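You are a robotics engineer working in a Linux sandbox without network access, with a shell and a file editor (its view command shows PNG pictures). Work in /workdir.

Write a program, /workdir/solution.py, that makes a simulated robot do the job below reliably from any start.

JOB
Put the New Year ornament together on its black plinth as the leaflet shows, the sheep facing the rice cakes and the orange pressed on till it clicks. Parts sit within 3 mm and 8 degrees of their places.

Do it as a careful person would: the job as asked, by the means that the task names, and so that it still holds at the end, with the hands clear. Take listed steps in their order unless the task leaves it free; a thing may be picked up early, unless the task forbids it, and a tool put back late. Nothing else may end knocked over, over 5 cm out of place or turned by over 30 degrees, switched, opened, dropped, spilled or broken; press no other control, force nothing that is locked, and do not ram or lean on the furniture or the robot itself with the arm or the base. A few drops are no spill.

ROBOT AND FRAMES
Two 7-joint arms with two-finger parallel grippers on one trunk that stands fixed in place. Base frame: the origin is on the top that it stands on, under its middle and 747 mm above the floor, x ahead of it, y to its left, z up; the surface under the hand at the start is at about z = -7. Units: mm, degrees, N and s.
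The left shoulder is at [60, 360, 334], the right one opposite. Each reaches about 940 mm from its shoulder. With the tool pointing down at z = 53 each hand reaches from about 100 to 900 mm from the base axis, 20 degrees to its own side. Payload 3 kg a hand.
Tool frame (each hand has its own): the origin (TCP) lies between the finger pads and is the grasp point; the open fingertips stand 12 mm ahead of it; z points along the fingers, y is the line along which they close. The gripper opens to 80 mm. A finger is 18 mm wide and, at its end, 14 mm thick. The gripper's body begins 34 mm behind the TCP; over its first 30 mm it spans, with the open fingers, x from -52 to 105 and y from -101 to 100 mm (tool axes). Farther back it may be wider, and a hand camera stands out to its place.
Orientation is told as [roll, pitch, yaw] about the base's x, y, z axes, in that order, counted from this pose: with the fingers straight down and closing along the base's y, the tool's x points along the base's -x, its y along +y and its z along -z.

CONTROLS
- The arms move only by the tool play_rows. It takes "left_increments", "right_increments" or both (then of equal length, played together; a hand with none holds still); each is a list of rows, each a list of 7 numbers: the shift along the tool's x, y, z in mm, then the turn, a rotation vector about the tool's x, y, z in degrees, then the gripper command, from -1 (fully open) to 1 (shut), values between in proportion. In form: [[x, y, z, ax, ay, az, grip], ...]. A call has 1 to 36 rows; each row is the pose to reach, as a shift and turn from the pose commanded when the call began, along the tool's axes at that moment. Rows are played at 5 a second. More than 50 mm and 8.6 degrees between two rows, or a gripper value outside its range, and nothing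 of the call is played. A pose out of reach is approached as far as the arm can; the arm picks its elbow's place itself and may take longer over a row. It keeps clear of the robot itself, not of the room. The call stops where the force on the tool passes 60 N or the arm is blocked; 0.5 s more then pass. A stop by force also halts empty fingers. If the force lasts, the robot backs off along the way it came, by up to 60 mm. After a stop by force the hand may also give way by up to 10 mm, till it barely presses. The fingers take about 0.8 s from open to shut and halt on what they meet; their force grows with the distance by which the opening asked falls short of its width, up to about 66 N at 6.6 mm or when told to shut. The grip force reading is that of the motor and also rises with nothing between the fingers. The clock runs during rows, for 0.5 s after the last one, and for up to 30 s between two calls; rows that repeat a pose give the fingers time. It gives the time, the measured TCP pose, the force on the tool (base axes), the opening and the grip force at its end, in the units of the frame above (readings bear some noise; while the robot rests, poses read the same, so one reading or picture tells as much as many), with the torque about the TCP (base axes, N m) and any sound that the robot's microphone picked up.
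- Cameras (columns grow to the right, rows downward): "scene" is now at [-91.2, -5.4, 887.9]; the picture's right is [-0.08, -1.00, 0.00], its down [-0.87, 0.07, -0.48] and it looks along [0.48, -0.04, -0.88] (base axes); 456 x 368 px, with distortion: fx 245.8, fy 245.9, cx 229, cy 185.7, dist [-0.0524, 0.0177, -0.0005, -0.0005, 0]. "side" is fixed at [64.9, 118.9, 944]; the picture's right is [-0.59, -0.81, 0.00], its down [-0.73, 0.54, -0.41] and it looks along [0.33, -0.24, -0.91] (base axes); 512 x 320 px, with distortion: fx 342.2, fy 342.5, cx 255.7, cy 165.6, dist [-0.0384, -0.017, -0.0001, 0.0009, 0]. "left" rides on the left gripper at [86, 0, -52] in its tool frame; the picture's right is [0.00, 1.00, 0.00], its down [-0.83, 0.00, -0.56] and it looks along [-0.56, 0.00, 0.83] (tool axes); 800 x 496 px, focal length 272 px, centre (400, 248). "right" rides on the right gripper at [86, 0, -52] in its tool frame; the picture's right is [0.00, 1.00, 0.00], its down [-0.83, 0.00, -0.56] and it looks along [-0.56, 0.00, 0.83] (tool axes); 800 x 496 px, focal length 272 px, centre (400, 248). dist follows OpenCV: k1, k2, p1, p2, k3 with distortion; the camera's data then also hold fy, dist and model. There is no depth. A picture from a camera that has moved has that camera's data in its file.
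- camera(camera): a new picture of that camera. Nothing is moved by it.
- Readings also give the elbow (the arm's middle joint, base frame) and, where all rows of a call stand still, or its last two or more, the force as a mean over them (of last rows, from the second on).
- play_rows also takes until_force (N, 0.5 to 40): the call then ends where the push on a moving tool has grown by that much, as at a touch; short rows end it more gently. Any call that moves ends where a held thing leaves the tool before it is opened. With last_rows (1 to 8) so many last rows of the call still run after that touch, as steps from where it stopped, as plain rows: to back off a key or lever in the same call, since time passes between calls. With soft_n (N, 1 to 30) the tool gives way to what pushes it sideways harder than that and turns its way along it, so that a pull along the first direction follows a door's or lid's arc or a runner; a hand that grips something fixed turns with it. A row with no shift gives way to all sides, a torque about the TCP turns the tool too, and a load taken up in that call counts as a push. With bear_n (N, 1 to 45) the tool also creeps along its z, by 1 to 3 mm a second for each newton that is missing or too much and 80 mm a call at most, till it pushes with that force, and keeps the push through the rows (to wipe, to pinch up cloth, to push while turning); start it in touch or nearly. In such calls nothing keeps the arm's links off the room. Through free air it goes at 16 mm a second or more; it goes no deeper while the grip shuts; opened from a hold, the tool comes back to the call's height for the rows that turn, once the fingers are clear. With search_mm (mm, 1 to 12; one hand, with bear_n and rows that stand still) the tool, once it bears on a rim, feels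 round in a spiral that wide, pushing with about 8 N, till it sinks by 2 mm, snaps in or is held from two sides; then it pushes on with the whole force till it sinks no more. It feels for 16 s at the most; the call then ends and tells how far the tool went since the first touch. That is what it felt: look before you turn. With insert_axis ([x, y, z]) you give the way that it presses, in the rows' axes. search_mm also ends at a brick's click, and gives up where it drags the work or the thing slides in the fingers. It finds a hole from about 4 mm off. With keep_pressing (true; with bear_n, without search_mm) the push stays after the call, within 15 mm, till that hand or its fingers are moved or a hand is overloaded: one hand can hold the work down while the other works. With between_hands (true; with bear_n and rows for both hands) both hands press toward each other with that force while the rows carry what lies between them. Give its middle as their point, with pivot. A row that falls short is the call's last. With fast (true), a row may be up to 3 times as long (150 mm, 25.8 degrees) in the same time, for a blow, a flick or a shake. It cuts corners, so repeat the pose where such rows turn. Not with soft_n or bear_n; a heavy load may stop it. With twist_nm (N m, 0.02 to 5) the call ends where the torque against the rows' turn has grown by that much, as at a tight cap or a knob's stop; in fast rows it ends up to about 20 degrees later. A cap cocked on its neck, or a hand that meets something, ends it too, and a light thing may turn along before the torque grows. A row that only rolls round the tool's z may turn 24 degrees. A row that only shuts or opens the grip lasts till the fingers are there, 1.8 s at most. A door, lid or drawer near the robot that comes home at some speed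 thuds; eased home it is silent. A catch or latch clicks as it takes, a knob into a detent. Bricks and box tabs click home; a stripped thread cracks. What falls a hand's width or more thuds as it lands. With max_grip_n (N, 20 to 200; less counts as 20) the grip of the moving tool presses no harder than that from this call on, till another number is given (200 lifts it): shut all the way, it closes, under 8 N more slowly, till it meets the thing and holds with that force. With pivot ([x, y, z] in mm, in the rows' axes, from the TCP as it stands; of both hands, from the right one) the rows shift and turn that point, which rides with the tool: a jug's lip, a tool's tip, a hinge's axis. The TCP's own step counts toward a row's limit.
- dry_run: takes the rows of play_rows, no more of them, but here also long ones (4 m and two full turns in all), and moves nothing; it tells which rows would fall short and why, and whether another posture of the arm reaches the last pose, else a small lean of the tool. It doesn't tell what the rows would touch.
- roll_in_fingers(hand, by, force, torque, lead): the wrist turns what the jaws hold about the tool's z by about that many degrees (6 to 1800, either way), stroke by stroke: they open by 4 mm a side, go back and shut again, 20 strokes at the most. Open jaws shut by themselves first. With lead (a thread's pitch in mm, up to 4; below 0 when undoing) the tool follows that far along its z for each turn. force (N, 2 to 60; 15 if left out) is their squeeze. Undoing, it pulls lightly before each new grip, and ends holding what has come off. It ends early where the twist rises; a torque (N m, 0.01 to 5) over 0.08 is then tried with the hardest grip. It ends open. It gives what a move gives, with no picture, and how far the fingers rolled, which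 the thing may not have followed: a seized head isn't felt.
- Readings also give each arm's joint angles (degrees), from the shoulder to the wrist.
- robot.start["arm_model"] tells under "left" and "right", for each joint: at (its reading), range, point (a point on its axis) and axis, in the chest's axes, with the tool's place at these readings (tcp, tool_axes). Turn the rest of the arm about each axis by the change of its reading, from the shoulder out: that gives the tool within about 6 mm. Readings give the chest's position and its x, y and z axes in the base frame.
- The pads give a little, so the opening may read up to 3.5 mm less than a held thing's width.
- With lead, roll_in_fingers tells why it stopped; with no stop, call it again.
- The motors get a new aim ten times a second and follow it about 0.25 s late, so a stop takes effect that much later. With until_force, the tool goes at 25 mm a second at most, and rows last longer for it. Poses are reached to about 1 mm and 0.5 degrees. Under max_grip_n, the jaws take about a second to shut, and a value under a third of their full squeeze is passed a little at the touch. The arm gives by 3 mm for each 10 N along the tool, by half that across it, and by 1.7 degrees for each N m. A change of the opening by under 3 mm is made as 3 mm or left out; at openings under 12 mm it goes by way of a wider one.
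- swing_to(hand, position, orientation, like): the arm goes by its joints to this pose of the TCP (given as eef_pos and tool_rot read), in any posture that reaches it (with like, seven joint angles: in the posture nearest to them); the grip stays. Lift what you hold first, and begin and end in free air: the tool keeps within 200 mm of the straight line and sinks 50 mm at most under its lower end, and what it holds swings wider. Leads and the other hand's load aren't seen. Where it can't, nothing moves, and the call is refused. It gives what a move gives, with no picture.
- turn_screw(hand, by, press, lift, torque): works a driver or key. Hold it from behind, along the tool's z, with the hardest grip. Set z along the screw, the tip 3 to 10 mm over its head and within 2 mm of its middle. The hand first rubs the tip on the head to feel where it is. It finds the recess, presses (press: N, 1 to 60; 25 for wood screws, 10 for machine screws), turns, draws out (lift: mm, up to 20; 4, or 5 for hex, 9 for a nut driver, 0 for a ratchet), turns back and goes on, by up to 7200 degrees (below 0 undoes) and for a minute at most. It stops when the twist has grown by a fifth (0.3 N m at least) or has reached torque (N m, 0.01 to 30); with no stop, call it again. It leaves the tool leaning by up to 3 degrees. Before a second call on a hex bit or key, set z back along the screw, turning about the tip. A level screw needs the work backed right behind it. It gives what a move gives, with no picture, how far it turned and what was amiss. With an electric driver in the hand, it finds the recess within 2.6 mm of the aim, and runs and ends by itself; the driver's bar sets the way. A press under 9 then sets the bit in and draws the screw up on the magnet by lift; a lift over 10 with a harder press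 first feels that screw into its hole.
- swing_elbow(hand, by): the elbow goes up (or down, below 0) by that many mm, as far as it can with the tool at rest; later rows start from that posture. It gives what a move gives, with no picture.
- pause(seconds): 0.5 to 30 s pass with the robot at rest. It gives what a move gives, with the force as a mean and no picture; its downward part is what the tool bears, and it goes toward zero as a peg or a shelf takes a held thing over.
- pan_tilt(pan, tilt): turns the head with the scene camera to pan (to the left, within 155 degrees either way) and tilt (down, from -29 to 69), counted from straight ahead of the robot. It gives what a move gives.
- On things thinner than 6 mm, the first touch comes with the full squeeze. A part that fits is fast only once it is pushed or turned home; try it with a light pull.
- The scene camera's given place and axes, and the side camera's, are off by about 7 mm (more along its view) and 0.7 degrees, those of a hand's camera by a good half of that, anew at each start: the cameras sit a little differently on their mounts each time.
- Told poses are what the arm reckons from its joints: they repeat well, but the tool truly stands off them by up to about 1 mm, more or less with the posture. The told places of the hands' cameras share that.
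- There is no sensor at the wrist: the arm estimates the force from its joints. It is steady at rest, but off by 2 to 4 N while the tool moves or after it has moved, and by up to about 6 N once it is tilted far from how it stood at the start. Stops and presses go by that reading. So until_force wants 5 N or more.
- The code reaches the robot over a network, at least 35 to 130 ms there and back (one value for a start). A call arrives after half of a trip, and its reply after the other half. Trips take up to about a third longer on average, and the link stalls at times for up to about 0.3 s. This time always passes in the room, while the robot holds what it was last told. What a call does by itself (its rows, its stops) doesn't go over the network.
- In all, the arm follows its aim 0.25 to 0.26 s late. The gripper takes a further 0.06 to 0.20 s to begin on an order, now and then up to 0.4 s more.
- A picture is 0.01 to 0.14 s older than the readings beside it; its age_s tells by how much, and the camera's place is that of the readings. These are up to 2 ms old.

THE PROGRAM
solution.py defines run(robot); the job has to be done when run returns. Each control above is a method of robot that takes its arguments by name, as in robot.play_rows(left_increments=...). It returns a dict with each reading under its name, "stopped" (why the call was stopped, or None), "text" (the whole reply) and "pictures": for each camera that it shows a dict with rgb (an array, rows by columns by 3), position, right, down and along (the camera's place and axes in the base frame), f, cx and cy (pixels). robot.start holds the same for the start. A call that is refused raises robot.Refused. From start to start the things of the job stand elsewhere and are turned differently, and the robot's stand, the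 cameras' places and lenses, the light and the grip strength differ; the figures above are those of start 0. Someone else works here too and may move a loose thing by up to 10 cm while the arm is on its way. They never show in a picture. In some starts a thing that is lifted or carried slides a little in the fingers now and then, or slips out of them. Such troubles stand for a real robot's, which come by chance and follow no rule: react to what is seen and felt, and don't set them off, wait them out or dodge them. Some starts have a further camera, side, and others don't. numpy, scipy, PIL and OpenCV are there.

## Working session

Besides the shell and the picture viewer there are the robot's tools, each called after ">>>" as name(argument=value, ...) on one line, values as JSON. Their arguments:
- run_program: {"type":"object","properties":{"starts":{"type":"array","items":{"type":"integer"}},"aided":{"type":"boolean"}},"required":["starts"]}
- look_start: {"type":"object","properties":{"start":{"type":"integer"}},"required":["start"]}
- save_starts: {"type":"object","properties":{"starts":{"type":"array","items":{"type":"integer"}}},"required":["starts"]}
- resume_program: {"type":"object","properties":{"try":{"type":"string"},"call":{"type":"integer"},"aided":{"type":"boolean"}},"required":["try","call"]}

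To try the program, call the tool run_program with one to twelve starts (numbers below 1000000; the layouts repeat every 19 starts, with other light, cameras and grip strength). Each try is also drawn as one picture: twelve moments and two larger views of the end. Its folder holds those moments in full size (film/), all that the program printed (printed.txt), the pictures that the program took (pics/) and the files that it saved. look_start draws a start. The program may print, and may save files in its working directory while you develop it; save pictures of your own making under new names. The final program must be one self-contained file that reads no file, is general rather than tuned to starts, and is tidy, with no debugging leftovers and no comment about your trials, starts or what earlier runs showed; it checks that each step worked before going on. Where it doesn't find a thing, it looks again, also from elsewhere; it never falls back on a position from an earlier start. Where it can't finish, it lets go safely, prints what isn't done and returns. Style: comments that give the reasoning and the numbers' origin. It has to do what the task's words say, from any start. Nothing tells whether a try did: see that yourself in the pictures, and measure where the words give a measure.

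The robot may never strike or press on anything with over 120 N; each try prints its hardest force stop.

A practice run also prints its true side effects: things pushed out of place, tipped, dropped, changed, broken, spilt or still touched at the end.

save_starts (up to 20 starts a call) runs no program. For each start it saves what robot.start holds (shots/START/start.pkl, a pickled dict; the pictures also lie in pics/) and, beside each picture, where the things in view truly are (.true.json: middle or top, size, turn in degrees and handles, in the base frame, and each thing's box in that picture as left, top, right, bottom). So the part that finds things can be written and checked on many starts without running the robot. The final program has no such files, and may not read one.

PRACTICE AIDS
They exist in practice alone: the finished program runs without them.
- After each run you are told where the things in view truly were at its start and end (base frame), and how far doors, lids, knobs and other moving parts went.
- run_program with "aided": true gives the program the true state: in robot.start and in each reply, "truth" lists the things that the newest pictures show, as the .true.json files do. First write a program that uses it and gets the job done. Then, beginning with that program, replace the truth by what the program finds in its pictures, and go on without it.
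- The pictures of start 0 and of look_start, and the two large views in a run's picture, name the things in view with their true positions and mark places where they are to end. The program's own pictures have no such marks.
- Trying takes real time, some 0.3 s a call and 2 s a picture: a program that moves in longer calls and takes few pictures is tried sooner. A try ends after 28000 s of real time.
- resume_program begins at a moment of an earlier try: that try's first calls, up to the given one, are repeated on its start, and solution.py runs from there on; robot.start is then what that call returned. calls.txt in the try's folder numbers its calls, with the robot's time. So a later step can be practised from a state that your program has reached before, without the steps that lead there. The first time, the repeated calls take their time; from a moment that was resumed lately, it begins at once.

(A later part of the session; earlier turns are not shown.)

```bash
cd /workdir && ls runs | tail -20 && ls dev
```

```text
051_start125
051_start126
051_start127
051_start128
051_start129
051_start130
051_start131
051_start132
052_start133
052_start134
052_start135
052_start136
052_start137
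052_start138
052_start139
052_start140
053_start124
053_start132
053_start137
053_start139
boot.py
boxed.py
brief.sh
build.sh
cal.pkl
caltest.py
collect.py
crop.py
crops.py
data.py
ed.py
ends.py
endscore.py
endviews.py
falsepass.py
fit_bamboodecoration.pkl
fit_claysheep.pkl
fit_goldscreen.pkl
fit_greetingsign.pkl
fit_largecake.pkl
fit_riceboard.pkl
fit_smallcake.pkl
fit_woodenorange.pkl
g1.py
g2.py
heldtest.py
k1.py
layouts.pkl
leaftest.py
lean.py
lib.py
lib0.py
lying.py
m_parts.py
m_plinth.py
marks
marks.py
mc.py
mkinject.py
mkresume.py
mont.py
nodtest.py
picktest.py
pics.py
plan_all.py
rect.py
rimtest.py
score.py
seats.py
sets.py
sheephold.py
sheepstats.py
show.py
sitstest.py
slides.py
solution_023.py
solution_044.py
solution_v10.py
stats.py
surveytest.py
tiplib.py
tipscatter.py
top.py
tr.sh
trace.py
truthlog.py
viewreach.py
why.py
whymc.py
whypick.py
x_dry.py
```

```bash
cd /workdir && cat dev/nodtest.py && for d in runs/053_start*; do echo "== $d"; grep -E "TRIAL|PRINT|! verify|< lower" $d/trace.txt | cut -c1-200; done
```

```text
# dev only: sheep alone, again and again, with a nod that the program doesn't see
NOD = 1.3; _nod = [None, False]
_grips0 = grips
def grips(name, shape, scale):
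    g = _grips0(name, shape, scale)
    return [x for x in g if not _nod[0] is not None or 27 < x.pose[2, 3] < 33 and abs(unfold(x.pose)[5] - 15) < 1 and abs(unfold(x.pose)[3]) < 1]
_insert0, _watch0, _verify0, _let0 = Job.insert, Job.watch_held, Job.verify, Job.let_go
def _ins(self, arm, step):
    if _nod[0] is not None and not _nod[1]:
        arm.held = arm.held.at(frame(turn=(0, _nod[0], 0)) @ arm.held.pose); _nod[:] = None, True
    return _insert0(self, arm, step)
def _watch(self, arm, view, felt=()):
    if not _nod[1]: return _watch0(self, arm, view, felt)
    if felt and felt[0] < 4.5: arm.held = arm.held.at(frame(-arm.pose[2, :3] * (1, 0, 1) * min(felt[0], 1.5)) @ arm.held.pose)
    return 0.4
def _let(self, arm): _nod[1] = False; return _let0(self, arm)
Job.insert, Job.watch_held, Job.let_go = _ins, _watch, _let
def dev_run(robot):
    global NOD
    job = Job(robot); job.survey(); step, sc = STEPS[-1], job.scene
    job.do(step); g0 = sc.goals; sc.goals = lambda s: [g for g in g0(s) if g[0] > 2.3 or _nod[0] is None and not _nod[1]]
    for nod in 3, 5, 7, 10, -5:
        for NOD in 1.3, 9:
            sc.loose.append(sc.placed.pop(step)); _nod[0] = nod; _p('TRIAL', nod, NOD); job.do(step)
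    job.finish()
print = lambda *a, _print=print, **k: _print(*a, **k) if k else _print('PRINT', *a, file=_log)
== runs/053_start124
 113  103      < lower -> True 
 144  108      < lower -> True 
 147  108  TRIAL 3 1.3
 175  113      < lower -> True 
 220  115      < lower -> True 
 233  118        ! verify the sheep does not sit in its place
PRINT sheep: the sheep does not sit in its place
 271  124      < lower -> True 
 274  124  TRIAL 3 9
 304  126      < lower -> True 
 308  127  TRIAL 5 1.3
 345  129      < lower -> True 
 358  131        ! verify the sheep does not sit in its place
PRINT sheep: the sheep does not sit in its place
 408  140      < lower -> True 
 411  140  TRIAL 5 9
 447  143      < lower -> True 
 461  145        ! verify the sheep does not sit in its place
PRINT sheep: the sheep does not sit in its place
 498  151      < lower -> True 
 501  152  TRIAL 7 1.3
 563  154      < lower -> True 
 576  157        ! verify the sheep does not sit in its place
PRINT sheep: the sheep does not sit in its place
 612  163      < lower -> True 
 615  163  TRIAL 7 9
 679  166      < lower -> False 
 713  166      < lower -> False 
 738  167      < lower -> True 
 752  169        ! verify the sheep does not sit in its place
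PRINT sheep: the sheep does not sit in its place
 790  176      < lower -> True 
 793  176  TRIAL 10 1.3
 854  179      < lower -> True 
 867  181        ! verify the sheep does not sit in its place
PRINT sheep: the sheep does not sit in its place
 905  187      < lower -> True 
 908  187  TRIAL 10 9
 975  190      < lower -> False 
1013  191      < lower -> False 
1038  191      < lower -> True 
1041  192  TRIAL -5 1.3
1083  194      < lower -> True 
1087  195  TRIAL -5 9
1128  198      < lower -> True 
1141  200        ! verify the sheep does not sit in its place
PRINT sheep: the sheep does not sit in its place
1179  207      < lower -> True 
== runs/053_start132
 105  112      < lower -> True 
 140  118      < lower -> True 
 143  118  TRIAL 3 1.3
PRINT sheep: the sheep slipped out of the fingers
 211  153      < lower -> True 
 266  213      < lower -> True 
 315  221      < lower -> True 
 318  222  TRIAL 3 9
 385  225      < lower -> False 
 423  226      < lower -> False 
 459  226      < lower -> False 
 470  227        < lower -> True 
PRINT sheep: the sheep would not go in from this grip
 511  234      < lower -> True 
 514  235  TRIAL 5 1.3
 574  238      < lower -> True 
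 592  240        ! verify the sheep does not sit in its place
PRINT sheep: the sheep does not sit in its place
 633  247      < lower -> True 
 636  247  TRIAL 5 9
 696  250      < lower -> True 
 714  253        ! verify the sheep does not sit in its place
PRINT sheep: the sheep does not sit in its place
 756  259      < lower -> True 
 759  260  TRIAL 7 1.3
 827  263      < lower -> False 
 864  264      < lower -> False 
 901  264      < lower -> False 
 914  265        < lower -> True 
PRINT sheep: the sheep would not go in from this grip
 981  280      < lower -> True 
 985  280  TRIAL 7 9
1051  283      < lower -> False 
1088  284      < lower -> False 
1112  284      < lower -> True 
1131  287        ! verify the sheep does not sit in its place
PRINT sheep: the sheep does not sit in its place
1180  296      < lower -> True 
1183  297  TRIAL 10 1.3
1252  300      < lower -> False 
1290  300      < lower -> False 
1315  301      < lower -> True 
1334  304        ! verify the sheep does not sit in its place
PRINT sheep: the sheep does not sit in its place
1376  311      < lower -> True 
1379  311  TRIAL 10 9
1447  314      < lower -> False 
1483  315      < lower -> False 
1518  315      < lower -> False 
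1531  316        < lower -> True 
PRINT sheep: the sheep would not go in from this grip
1612  335      < lower -> False 
1637  343      < lower -> True 
1641  343  TRIAL -5 1.3
1707  346      < lower -> True 
1725  348        ! verify the sheep does not sit in its place
PRINT sheep: the sheep does not sit in its place
1767  356      < lower -> True 
1770  356  TRIAL -5 9
1837  359      < lower -> True 
1855  362        ! verify the sheep does not sit in its place
PRINT sheep: the sheep does not sit in its place
1928  382      < lower -> True 
== runs/053_start137
 114  118      < lower -> True 
 148  123      < lower -> True 
 151  124  TRIAL 3 1.3
 193  126      < lower -> True 
 196  127  TRIAL 3 9
 225  129      < lower -> True 
 228  129  TRIAL 5 1.3
 265  132      < lower -> True 
 268  132  TRIAL 5 9
 303  135      < lower -> True 
 306  135  TRIAL 7 1.3
 366  138      < lower -> True 
 370  139  TRIAL 7 9
 430  142      < lower -> True 
 434  142  TRIAL 10 1.3
 472  145      < lower -> True 
 475  145  TRIAL 10 9
 539  148      < lower -> False 
 576  149      < lower -> False 
 599  150      < lower -> True 
 602  150  TRIAL -5 1.3
 663  153      < lower -> True 
 666  153  TRIAL -5 9
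 729  156      < lower -> True 
== runs/053_start139
 115  157        < lower -> True 
PRINT sheep: the sheep would not go in from this grip
 158  165      < lower -> True 
 161  165  TRIAL 3 1.3
 197  167      < lower -> True 
 200  167  TRIAL 3 9
 235  169      < lower -> True 
 238  170  TRIAL 5 1.3
 275  172      < lower -> True 
 278  173  TRIAL 5 9
 313  175      < lower -> True 
 316  175  TRIAL 7 1.3
 375  178      < lower -> True 
 378  178  TRIAL 7 9
 437  181      < lower -> True 
 440  181  TRIAL 10 1.3
 505  184      < lower -> False 
 543  185      < lower -> False 
 581  186      < lower -> False 
 630  186        < lower -> False 
PRINT sheep: there is no place to set the sheep down
 681  187      < lower -> False 
 713  189      < lower -> False 
 748  190      < lower -> False 
 761  190        < lower -> True 
PRINT sheep: the sheep would not go in from this grip
 820  202      < lower -> True 
 823  202  TRIAL 10 9
 860  205      < lower -> True 
 879  208        ! verify the sheep does not sit in its place
PRINT sheep: the sheep does not sit in its place
PRINT sheep: the sheep slipped out of the fingers
PRINT sheep: the sheep slipped out of the fingers
 979  258      < lower -> True 
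1022  293      < lower -> True 
PRINT sheep: the sheep is not where it was
1088  318      < lower -> True 
1091  319  TRIAL -5 1.3
1134  321      < lower -> True 
1137  321  TRIAL -5 9
1178  324      < lower -> True 
```

```bash
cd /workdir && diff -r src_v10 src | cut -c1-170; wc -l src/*
```

```text
diff -r src_v10/45_scene.py src/45_scene.py
230c230,232
<         score, part = best_of([self.find(name, chart, floor=floor) for floor in (0, SLAB, STAND)])
---
>         sockets = [step for step in STEPS if step.name == name and name not in ROUND and step not in self.placed]
>         score, part = best_of([self.find(name, chart, floor=floor) for floor in (0, SLAB, STAND)]
>                               + [self.cocked(self.new(name).at(self.seat(step)), step.depth, chart.views) for step in sockets])
diff -r src_v10/60_job.py src/60_job.py
11a12,16
> # How a part may stand askew at its seat, too far for a fit from the straight pose: a board leans in its slot or sticks
> # half way down it, a bamboo is turned, and the sheep has an edge of its 31 by 21 mm base on the 7 mm high rim.
> ASKEW = {**dict.fromkeys(RACKS, [frame(turn=(lean, 0, 0)) for lean in (-3.5, 3.5)] + [frame(7 * UP, (0, a, 0)) for a in (-10, 0, 10)]),
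>          'bamboo': [spin(yaw) for yaw in (-15, 15, -30, 30)],
>          'sheep': [frame((3.5 * x, 3.5 * y, 3.5), (19 * y, -13 * x, 0)) for x, y in ((1, 0), (-1, 0), (0, 1), (0, -1))]}
18,19c23,26
<     errors = [(error[:3, 3], turn_of(error)) for error in errors if error is not None]
<     shift, turn = np.median(errors, 0) if errors else np.full((2, 3), np.inf)
---
>     seen = [(error[:3, 3], turn_of(error)) for error in errors if error is not None]
>     if len(seen) <= (0 if step.name in ROUND else len(errors) / 2):  # from one side, a cocked part may look right
>         return False
>     shift, turn = np.median(seen, 0)
207c214
<             slides.append((CLEARLY, fitted([2.5], [(0, -3, 0), (0, 3, 0)], (1.2, 0.7, 1.5, 1, 3, 1.5), 6)))
---
>             slides.append((CLEARLY, fitted((-3, 0, 3, 6), [(0, nod, 0) for nod in (-10, -5, 0, 5)], (1.5, 0.7, 2, 1, 3, 1.5), 6)))
242,243c249
<         leans, yaws = (0, -3.5, 3.5) if step.name in RACKS else [0], (0, -15, 15, -30, 30) if step.name == 'bamboo' else [0]
<         guesses = [part.at(part.pose @ frame(turn=(lean, 0, yaw))) for lean in leans for yaw in yaws]
---
>         guesses = [part.at(part.pose @ error) for error in [np.eye(4), *ASKEW.get(step.name, [])]]
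317c323,324
<         if arm.holds_by_end() or slide > (10 if part.name == 'screen' else 4.5):  # too little hold is left
---
>         rested = part.bottom < scene.table + 15  # and wasn't cocked on the plinth, where it can't be set back
>         if arm.holds_by_end() or rested and slide > (10 if part.name == 'screen' else 4.5):  # too little hold is left
382a390,392
>         def aside(pose, x, y):
>             return frame(carry(spin(unfold(start)[3]), (x, y, 0))) @ pose
> 
384c394
<             tool = frame(carry(spin(unfold(start)[3]), (x, y, 0))) @ goal @ inv(arm.held.pose)
---
>             tool = aside(goal @ inv(arm.held.pose), x, y)
388a399,401
>             if name == 'sheep' and NOD < short() < 5:  # if it has nodded unseen, its base overlaps the rim by up to 5 mm
>                 arm.feel(aside(raised(arm.pose, 1), -4.5, 0))  # if it hasn't, this only draws the light plinth along
>                 arm.feel(aside(raised(tool, -1.5), -4.5, 0))
592c605
<         views = [view for view in map(self.front_view, (35, -35)) if view]
---
>         views = list(itertools.islice(filter(None, map(self.front_view, (35, -35, 0, 70, -70))), 2))
     8 src/00_head.py
   181 src/10_geometry.py
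    98 src/20_kit.py
   289 src/30_arm.py
   340 src/40_vision.py
   233 src/45_scene.py
   306 src/50_plan.py
   649 src/60_job.py
  2104 total
```

```bash
cd /workdir && sed -n 1,60p src/60_job.py && sed -n 175,520p src/60_job.py
```

```text
# ---------------------------------------------------------------- the job

HIGH = 365.0  # a swing that begins this high stays over the leaflet
BLIND = 185.0  # and at this height the hand is over any part, seen or not
ENTERED = 3.5  # a part that is this far below a socket's rim is past its chamfer
# Where a part that met a rim is tried next, round by round. It is least sure along the tool's x, which the camera looks along.
MISSES = [[(0, 0), (-1.2, 0), (1.2, 0), (0, 1.2), (0, -1.2), (-2.5, 0), (2.5, 0)],
          [(0, 0), (2, 1.3), (-2, -1.3), (2, -1.3), (-2, 1.3)],
          [(0, 0), (4, 0), (-4, 0), (0, 2.4), (0, -2.4)]]
# How a part may stand askew at its seat, too far for a fit from the straight pose: a board leans in its slot or sticks
# half way down it, a bamboo is turned, and the sheep has an edge of its 31 by 21 mm base on the 7 mm high rim.
ASKEW = {**dict.fromkeys(RACKS, [frame(turn=(lean, 0, 0)) for lean in (-3.5, 3.5)] + [frame(7 * UP, (0, a, 0)) for a in (-10, 0, 10)]),
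         'bamboo': [spin(yaw) for yaw in (-15, 15, -30, 30)],
         'sheep': [frame((3.5 * x, 3.5 * y, 3.5), (19 * y, -13 * x, 0)) for x, y in ((1, 0), (-1, 0), (0, 1), (0, -1))]}
TRIES = 14  # looks, detours and tries for one step


def sits(step, errors, yaw=4.5):
    """Whether these measures, taken together, put a step's part well within the job's 3 mm and 8 degrees of its seat.
    No socket holds a bamboo's yaw, which a picture tells to about 3 degrees; so that has its own limit."""
    seen = [(error[:3, 3], turn_of(error)) for error in errors if error is not None]
    if len(seen) <= (0 if step.name in ROUND else len(errors) / 2):  # from one side, a cocked part may look right
        return False
    shift, turn = np.median(seen, 0)
    return norm(shift) < 2.4 and norm(turn[:2] if step.name in ROUND else turn) < (yaw if step.name == 'bamboo' else 6)


class Job:
    def __init__(self, robot):
        self.robot, self.scene = robot, Scene()
        self.arms = [Arm(robot, side) for side in SIDE]
        self.busy = None  # the arm that is over the table
        self.tried = []  # the hands' poses at the grips that were tried in this step
        self.mishaps = 0  # how many there were in the present grip
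        self.unsure = False  # whether something has gone wrong since the last look round
        self.clicked = self.leaning = False  # whether the orange has clicked, and whether the screen leans in its slot
        self.touches = collections.Counter()  # how often each of those two was pressed or righted in its place
        self.slid = False  # whether the plinth has been slid into reach, which is done only once

    # ---- getting about

    def rise(self, arm):
        """Take the hand up from among the things, and upright if there is room for that."""
        if arm.pose[2, 3] > HIGH - 10:
            return
        planner, (x, y, _) = Planner(self.scene, leeway=1.5), arm.pose[:3, 3] - arm.shoulder
        bearing, out = np.clip(np.degrees(np.arctan2(y, x)), -50, 50), np.clip(np.hypot(x, y), 380, 560)
        above = raised(arm.pose, HIGH - arm.pose[2, 3])
        spot = (*(arm.shoulder + carry(spin(bearing), (out, 0, 0)))[:2], HIGH)
        goals = [tool_pose(spot, unfold(above)[3] + turn) for turn in (0, 45, -45)] + [frame(spot - above[:3, 3]) @ above]
        for goal in goals:
            way = planner.route(arm, arm.joints, arm.pose, goal, arm.gap, arm.held)
            if way and arm.gets_along(way[0]):
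                return arm.travel(*way[0])
        # Hemmed in: straight up as far as the robot lets it, and once it is over everything, away from the robot.
        arm.play(line(arm.pose, above))
        if BLIND < arm.pose[2, 3] < HIGH - 10:
            arm.play(line(arm.pose, frame((330 - arm.pose[0, 3], -arm.pose[1, 3] / 2, 0)) @ arm.pose))
        """Follow the plinth if it has been moved, and forget what the pictures show to be gone from its place."""
        scene, gone = self.scene, []
        for thing in [scene.plinth] + scene.trays + scene.loose:
            others = scene.others(thing)
            seeing = [view for view in views if view.shows(view.project(thing.middle), 15) and norm(view.pose[:3, 3] - thing.middle) < 400]
            score, shown = support(thing, seeing, others)
            if shown > 60 and score < DOUBTED:
                score, seen = scene.pin_down(thing, seeing, others)
                if score > SURE:
                    scene.move_plinth(seen.pose) if thing is scene.plinth else setattr(thing, 'pose', seen.pose)
                elif score < (DOUBTED if thing in scene.trays else FOUND):  # from afar, a tray hardly stands out
                    gone.append(thing)
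        if scene.plinth in gone:
            score, plinth = scene.find('plinth', scene.chart(views, (scene.plinth.middle[:2], (240, 240)), 4))
            if score > FOUND:
                scene.move_plinth(plinth.pose)
        scene.trays = [tray for tray in scene.trays if tray not in gone]
        scene.loose = [part for part in scene.loose if part not in gone]
        return gone

    def watch_held(self, arm, view, felt=()):
        """Measure how the part sits in the fingers; it may have slid between the pads, or turned there.
        Among many guesses one may fit by chance, so a slide has to fit clearly better, unless it was felt too."""
        others, part, view.held = self.scene.others(), arm.held, []
        down = -arm.pose[2, :3] * (1, 0, 1)

        def fitted(ways, turns, slack, reach, along=down, hold=arm.holds[-1]):
            guesses = [part.at(arm.pose @ frame(np.multiply(along, way), turn) @ hold) for way in ways for turn in turns]
            return best_fit(guesses, [view], slack, reach, others, arm.pose)

        straight, snug, loose = [(0, 0, 0)], (0.8, 0.7, 0.7, 0.7, 1, 1.5), (1, 0.7, 2, 1.5, 1.5, 1.5)
        room = carry(arm.pose @ arm.holds[-1], part.shape.corners)[:, 2].max() - fingertips(arm.pose, arm.gap)
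        score, seen = fitted([0], straight, snug, 5)
        slides = [(0.02, fitted(felt, straight, loose, 6))] if felt else []
        slides += [(CHANCE, fitted([0], straight, snug, 5, hold=hold)) for hold in arm.holds[-3:-1]]  # in case a slide was none
        slides.append((0.1, fitted([-7, -4, *np.arange(3, np.clip(room, 4, 36), 4)], straight, loose, 6)))
        if part.name in ('bamboo', 'orange') or room < 12:  # the pads don't square these
            slides.append((CLEARLY, fitted([0], [(tilt, 0, 0) for tilt in (-4, 4, -11, 11)], (0.8, 0.7, 0.7, 3, 1, 1.5), 5)))
        if part.name == 'sheep':  # it is held by its round back, and nods as it creeps down
            slides.append((CLEARLY, fitted((-3, 0, 3, 6), [(0, nod, 0) for nod in (-10, -5, 0, 5)], (1.5, 0.7, 2, 1, 3, 1.5), 6)))
        if part.name == 'screen' and felt:  # it is seen edge on, so a fit hardly moves it lengthwise
            slides.append((CLEARLY, fitted((-4.5, -3, -1.5, 1.5, 3, 4.5), straight, snug, 5, (1, 0, 0))))
        if score < SURE:
            turns = [(0, turn, 0) for turn in (-10, 10, -22, 22)]
            slides.append((max(0.15, 0.45 - score), fitted((0, 5, 11), turns, (3, 0.7, 3, 1, 6, 2), 8)))
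        if score < SURE and arm.holds_by_end():  # the pads draw that piece to their middle
            slides += [(0.1, fitted(range(3, 36, 4), straight, (1, 2, 2, 3, 3, 10), 8, hold=frame((0, y, 0)) @ arm.holds[0]))
                       for y in (-4, 0, 4)]
        unmoved, shown = seen, support(seen, [view], others)[1]
        for gain, (slid_score, slid) in slides:
            # A guess that hides much of its outline behind the fingers has proved so much less.
            slid_score = DOUBTED + (slid_score - DOUBTED) * min(1, 1.3 * support(slid, [view], others)[1] / (shown + 1))
            if slid_score > max(score + gain, FOUND):
                score, seen = slid_score, slid
        arm.held, view.held = seen.at(inv(arm.pose) @ seen.pose), [seen]
        if seen is not unmoved:
            arm.holds.append(arm.held.pose)
        self.scene.backs[part.name] = seen.pose[:3, 1]
        return score

    def watch_plinth(self, view, step):
        """Measure the plinth, which is light and may have been nudged. The fit may tilt it a little to take up
        the camera's errors, so it is levelled again about the place where the step's part enters."""
        scene = self.scene
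        score, plinth = scene.pin_down(scene.grounded(scene.plinth), [view], scene.others(scene.plinth), 8)
        if score > FOUND:
            entry = (step.seat + step.depth * UP) * scene.scale
            scene.move_plinth(frame(carry(plinth.pose, entry)) @ spin(heading(plinth.pose)) @ frame(-entry))
        return score

    def misfit(self, step, view):
        """How that step's part stands off its seat in a picture, or None if it isn't seen there."""
        scene, part = self.scene, self.scene.placed[step]
        self.watch_plinth(view, step)
        guesses = [part.at(part.pose @ error) for error in [np.eye(4), *ASKEW.get(step.name, [])]]
        score, seen = best_fit(guesses, [view], (0.7, 0.7, 2, 3, 3, 12), 5, scene.others(part), part.pose, CHANCE)
        twisted = step.name == 'bamboo' and scene.best_twin(seen, [view], scene.others(part))[0] > score + CLEARLY
        return inv(part.pose) @ seen.pose if score > FOUND and not twisted else None

    def front_view(self, turn):
        """A picture of the ornament, taken that many degrees round from its front."""
        plinth = self.scene.plinth
        return self.look_at(self.handiest(plinth.middle), plinth.middle, 250, heading(plinth.pose) + 90 + turn, 0)

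    def verify(self, step, views, **limits):
        """Make sure that a part sits in its place, looking from other sides while that is in doubt.
        If it doesn't, it counts as loose again: on its socket's rim, or somewhere yet to be found."""
        scene, views, errors = self.scene, list(views), [self.misfit(step, view) for view in views]
        further = filter(None, map(self.front_view, (0, 60, -60)))
        while not sits(step, errors, **limits) and (view := next(further, None)):
            self.recheck([view])
            views.append(view)
            errors.append(self.misfit(step, view))
        if sits(step, errors, **limits):
            if step.name == 'screen':
                self.leaning = min(angle_between(error[:3, 2], UP) for error in errors if error is not None) > 1.6
            return
        score, seen = scene.cocked(scene.placed.pop(step), step.depth, views[-3:])
        if score > FOUND:
            scene.loose.append(seen)
        raise Trouble(f'the {step.name} does not sit in its place')

    # ---- handling

    def fetch(self, part, goals, depth, askew=False):
        """Take a part in a grip that gets it to one of the goals; False if there is no such grip."""
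        picks = Planner(self.scene, part).picks(self.arms, part, goals, depth, self.tried, askew=askew)
        for pick in itertools.islice(picks, 8):
            self.employ(pick.arm, pick.joints)
            if pick.arm.gets_along(pick.legs + pick.rest):
                self.tried.append((pick.arm, pick.tool))
                self.take(part, pick)
                return True
        return False

    def take(self, part, pick):
        """Grip a part and lift it."""
        scene, arm, grip = self.scene, pick.arm, pick.grip
        arm.opening = pick.opening
        self.approach(arm, pick.legs)
        scene.loose.remove(part)  # whatever goes wrong from here on, it has to be found anew
        views = []
        for way in 30, 25:
            views.append(arm.look())
            score, seen = scene.pin_down(part, views, scene.others(), 4)
            latest, shown = support(seen, views[-1:], scene.others())  # from near by, something may hide it
            if score < FOUND or latest < DOUBTED and shown > 20 or norm(seen.middle - part.middle) > 8:
                raise Trouble(f'the {part.name} is not where it was')
            twin_score, twin = scene.best_twin(seen, views, scene.others())
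            if twin_score > score + CLEARLY:
                if apart(twin.pose, seen.pose)[1] > 10:
                    scene.loose.append(twin)  # from afar, it would be mistaken again
                    raise Trouble(f'the {part.name} is turned another way than it seemed')
                seen = twin
            tool = seen.pose @ inv(part.pose) @ pick.tool
            arm.move(backed(tool, way), 20)
        if arm.feel(tool, step=3) < 3:
            arm.pinch()
        if arm.opening or not grip.width - 5 < arm.gap < pick.opening - SPARE + 2:  # the pads give by up to 3.5 mm
            self.let_go(arm)
            raise Trouble(f'the fingers did not get round the {part.name}')
        # The pads centre the part and square it; what the hand is off in their plane remains.
        error = inv(arm.pose) @ tool
        arm.holds = [frame(error[:3, 3] * (1, 0, 1), turn_of(error) * (0, 1, 0)) @ inv(grip.pose)]
        arm.held, arm.width, self.mishaps = part.at(arm.holds[0]), arm.gap, 0
        arm.move(scene.lifted(arm.pose, part), 8)
        self.watch_held(arm, arm.look())
        slide = apart(inv(arm.held.pose), grip.pose)[0]
        rested = part.bottom < scene.table + 15  # and wasn't cocked on the plinth, where it can't be set back
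        if arm.holds_by_end() or rested and slide > (10 if part.name == 'screen' else 4.5):  # too little hold is left
            if self.set_down(arm, tool @ inv(grip.pose), max((arm.pose @ arm.held.pose - seen.pose)[2, 3] - 6, 0)):
                raise Trouble(f'the {part.name} slid in the fingers as it was lifted')

    def let_go(self, arm):
        arm.held = None
        arm.grip(arm.opening or arm.gap + 1 + RELEASE)
        arm.move(backed(arm.pose, HOVER), 15)

    def bring(self, arm, goals, depth):
        """Carry the held part to over one of the goals, by way of another posture if need be.
        Gives that goal, or None if there is no way in this grip."""
        planner, grip = Planner(self.scene, leeway=1.5), Grip(inv(arm.held.pose), arm.gap + 1, 0)
        options = planner.placings(arm, arm.held, grip, goals, depth)
        for joints in [None] + [joints for _, goal in options[:2] for joints in planner.postures(arm, goal @ grip.pose)]:
            if joints is not None:
                if not any(planner.carries(arm, joints, arm.model.forward(joints)[0], arm.held, grip, options, depth)):
                    continue
                self.employ(arm, joints)
            for goal, legs, rest in planner.carries(arm, arm.joints, arm.pose, arm.held, grip, options, depth):
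                if arm.gets_along(legs + rest):
                    self.approach(arm, legs)
                    return goal

    def aim(self, arm, step, goal):
        """Line the held part up just over its socket, with both in one picture so that the camera's errors
        cancel. Gives the goal as it is seen now, or None if the way has to be planned anew."""
        scene = self.scene
        offset, planned = inv(scene.seat(step)) @ goal, goal @ inv(arm.held.pose)
        for closer in True, False:
            view = arm.look()
            self.watch_held(arm, view)
            if self.watch_plinth(view, step) < DOUBTED:
                raise Trouble('the plinth is not where it was')
            goal = scene.seat(step) @ offset
            tool = goal @ inv(arm.held.pose)
            way, turn = apart(tool, planned)
            if way > 8 or turn > 4:
                return None
            if closer:
                arm.feel(raised(tool, step.depth * scene.scale + 6), step=4)
        return goal

    def dip(self, arm, goal, depth):
        """The camera sees the held screen edge on, and may have it some millimetres wrong lengthwise. So it goes in corner
        first and draws the light plinth along by the slot's end, which lines the two up. Gives the goal as it is then."""
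        scene, start = self.scene, arm.pose
        for poses in sorted(Planner(scene, leeway=1.5).dips(arm, goal, depth), key=lambda poses: lean_cost(poses[0])):
            if arm.gets_along([poses]):
                arm.place(poses[0])
                if all(arm.feel(pose) < 3.5 for pose in poses[1:]):
                    drawn = frame((poses[-1] @ arm.held.pose - goal)[:3, 3] * (1, 1, 0))
                    scene.move_plinth(drawn @ scene.plinth.pose)
                    return drawn @ goal
                arm.travel(line(arm.pose, poses[0], step=5), line(poses[0], start, step=5))
                break
        return goal

    def lower(self, arm, goal, depth, misses=MISSES[0]):
        """Let the held part down into a socket that deep; True if it went in. Where it meets the rim, a round part
        is rubbed about on it. That would turn any other in the fingers, so those are tried a little to each side."""
        name, start, entered = arm.held.name, arm.pose, max(depth - ENTERED, 3)

        def short():
            return (arm.pose @ arm.held.pose - goal)[2, 3]

        def aside(pose, x, y):
            return frame(carry(spin(unfold(start)[3]), (x, y, 0))) @ pose

        for x, y in misses[:1] if name in ROUND else misses:
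            tool = aside(goal @ inv(arm.held.pose), x, y)
            if apart(tool, start)[1] > 5:  # it has turned in the fingers, and the hand may not have room to follow
                break
            arm.place(raised(tool, np.clip(depth + 2, short() - 6, short())))
            arm.feel(raised(tool, -1.5))
            if name == 'sheep' and NOD < short() < 5:  # if it has nodded unseen, its base overlaps the rim by up to 5 mm
                arm.feel(aside(raised(arm.pose, 1), -4.5, 0))  # if it hasn't, this only draws the light plinth along
                arm.feel(aside(raised(tool, -1.5), -4.5, 0))
            if short() > 2.5:  # it may have slid down in the fingers, and so be at the bottom or on the rim
                self.watch_held(arm, arm.look(), [way for way in (short(), short() - depth) if way > 2.5])
            if name in ROUND and short() > entered:
                arm.bear([arm.pose] * 2, 10, search_mm=4)
            if 2 < short() < entered:  # it is in, but rubs
                arm.feel(raised(arm.pose, -short() - 3), 18)
            if short() < (4 if name in RACKS else entered):  # a board that is barely in would topple
                return True
            arm.move(raised(arm.pose, max(depth - short(), 0) + 4), 5)
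        return False

    def press(self, arm, forces):
        """Push down with each of these forces till the orange clicks; the stop comes some 8 N late."""
        for force in forces:
            if not arm.clicked:
                arm.feel(raised(arm.pose, -5 - 0.4 * force), force)  # the arm gives by 0.3 mm a newton
        self.clicked = arm.clicked

    def hovers(self, part, height, yaws, gap):
        """Bring an empty hand over a part on the plinth, in one way after another. Gives the arm, and a pose at that
        height in the part's frame where there is room for the hand with that gap."""
        planner, stances = Planner(self.scene, part), [tool_pose((0, 0, height), yaw) for yaw in yaws]
        options = [(planner.stance_cost(part.pose @ stance, gap, part) + stretch_cost(arm, part.pose @ stance), arm, stance)
                   for arm in self.arms for stance in stances]
        for _, arm, stance in 2 * sorted((option for option in options if option[0] < np.inf), key=lambda option: option[0]):
            legs = self.way_to(arm, raised(part.pose @ stance, 50))
            if legs:
                self.approach(arm, legs)
                yield arm, stance
        raise Trouble(f'no hand gets over the {part.name}')

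    def reach_over(self, step, height, yaws, gap):
        """Bring an empty hand over a part that is in its place, and make sure that it still is; from the front, if it
        is hard to see from above. Gives the arm and its pose on the part."""
        part = self.scene.placed[step]
        for checks, (arm, stance) in enumerate(self.hovers(part, height, yaws, gap)):
            if sits(step, [self.misfit(step, arm.look())]) or checks:
                return arm, part.pose @ stance
            self.verify(step, [])

    def slide_plinth(self, shift):
        """Draw the plinth over the table by its peg, or by the small cake if that is on the peg."""
        scene, step = self.scene, next(step for step in STEPS if step.name == 'small cake')
        handle, gap = scene.placed.get(step) or scene.new(step.name).at(scene.seat(step)), 44 * scene.scale + SPARE
        arm, stance = next(self.hovers(handle, 16, range(0, 360, 15), gap))
        if self.watch_plinth(arm.look(), step) < FOUND:
            raise Trouble('the plinth is not where it was')
        arm.grip(gap)
        if arm.feel(scene.seat(step) @ stance, step=3) < 3:
            arm.pinch()
            self.slid, start = True, arm.pose
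            for _ in range(8):  # the force reading jumps while the arm moves, so only a push that lasts means an obstacle
                if arm.feel(frame(shift) @ start, 20) < 3 or norm(arm.reply[arm.side + '_force'][:2]) > 12:
                    break
            scene.move_plinth(frame((*(arm.pose - start)[:2, 3], 0)) @ scene.plinth.pose)
        self.let_go(arm)
        self.unsure = self.watch_plinth(arm.look(), step) < SURE

    def draw_out(self, part, step):
        """Bear lightly on a boxed-in part with the shut fingertips and draw it out; False if they don't get at it."""
        for arm, tool, shift in itertools.islice(Planner(self.scene, part).drags(self.arms, part, step), 18):
            hover = backed(tool, HOVER)
            legs = self.way_to(arm, hover)
            if legs and arm.gets_along(legs + [line(hover, tool), line(tool, shift @ tool)]):
                self.approach(arm, legs)
                self.scene.loose.remove(part)
                self.unsure = True
                arm.grip(0)
                arm.feel(raised(tool, 6), step=4)
                arm.feel(raised(tool, -6), 6)
                arm.bear([arm.pose] * 6 + line(arm.pose, shift @ arm.pose, step=4.5), 6)  # the force takes a second to build up
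                arm.move(raised(arm.pose, 12), 6)
                arm.move(backed(arm.pose, HOVER), 15)
                return True
        return False

    def press_from_above(self, step):
        """The click takes up to 42 N, which is more than a grip passes on; so push with the shut fingertips."""
        arm, tool = self.reach_over(step, self.scene.shapes[step.name].corners[:, 2].max() + 12, range(0, 360, 30), 0)
        arm.clicked = False
        arm.grip(0)
        arm.place(raised(tool, 8))
        arm.feel(raised(tool, -4))
        self.press(arm, (25, 40, 40))
        arm.move(raised(arm.pose, HOVER), 15)
        arm.grip(OPEN)
        self.verify(step, [arm.look()])

    def straighten(self, step):
        """A jolt tips the screen against the side of its slot, which takes its middle 4 mm off. A pinch rights it."""
        arm, tool = self.reach_over(step, 106 * self.scene.scale, (0, 180), 34)
        arm.grip(34)
        if arm.feel(tool, step=3) < 3:
            arm.place(tool)
            arm.pinch()
        self.let_go(arm)
        self.verify(step, [arm.look()])

    def insert(self, arm, step):
        """Put the held part into its socket or on the peg and let go; or set it down if that fails in this grip."""
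        scene, part, depth = self.scene, arm.held, step.depth * self.scene.scale
        arm.clicked = False
        for misses in MISSES:
            goal = self.bring(arm, scene.goals(step), depth)
            if goal is None or arm.holds_by_end():
                break
            try:
                goal = self.aim(arm, step, goal)
                if goal is not None and step.name == 'screen':
                    goal = self.dip(arm, goal, depth)
                if goal is None or not self.lower(arm, goal, depth, misses):
                    continue
                if step.name == 'orange':
                    self.press(arm, [22])
            except Slip as slip:  # from right over its place, it may well have dropped into it
                print(slip)
            scene.placed[step] = part.at(scene.seat(step))
            self.let_go(arm)
            return self.verify(step, [] if step.name == 'screen' else [arm.look()])  # edge on, a cocked screen looks right
```

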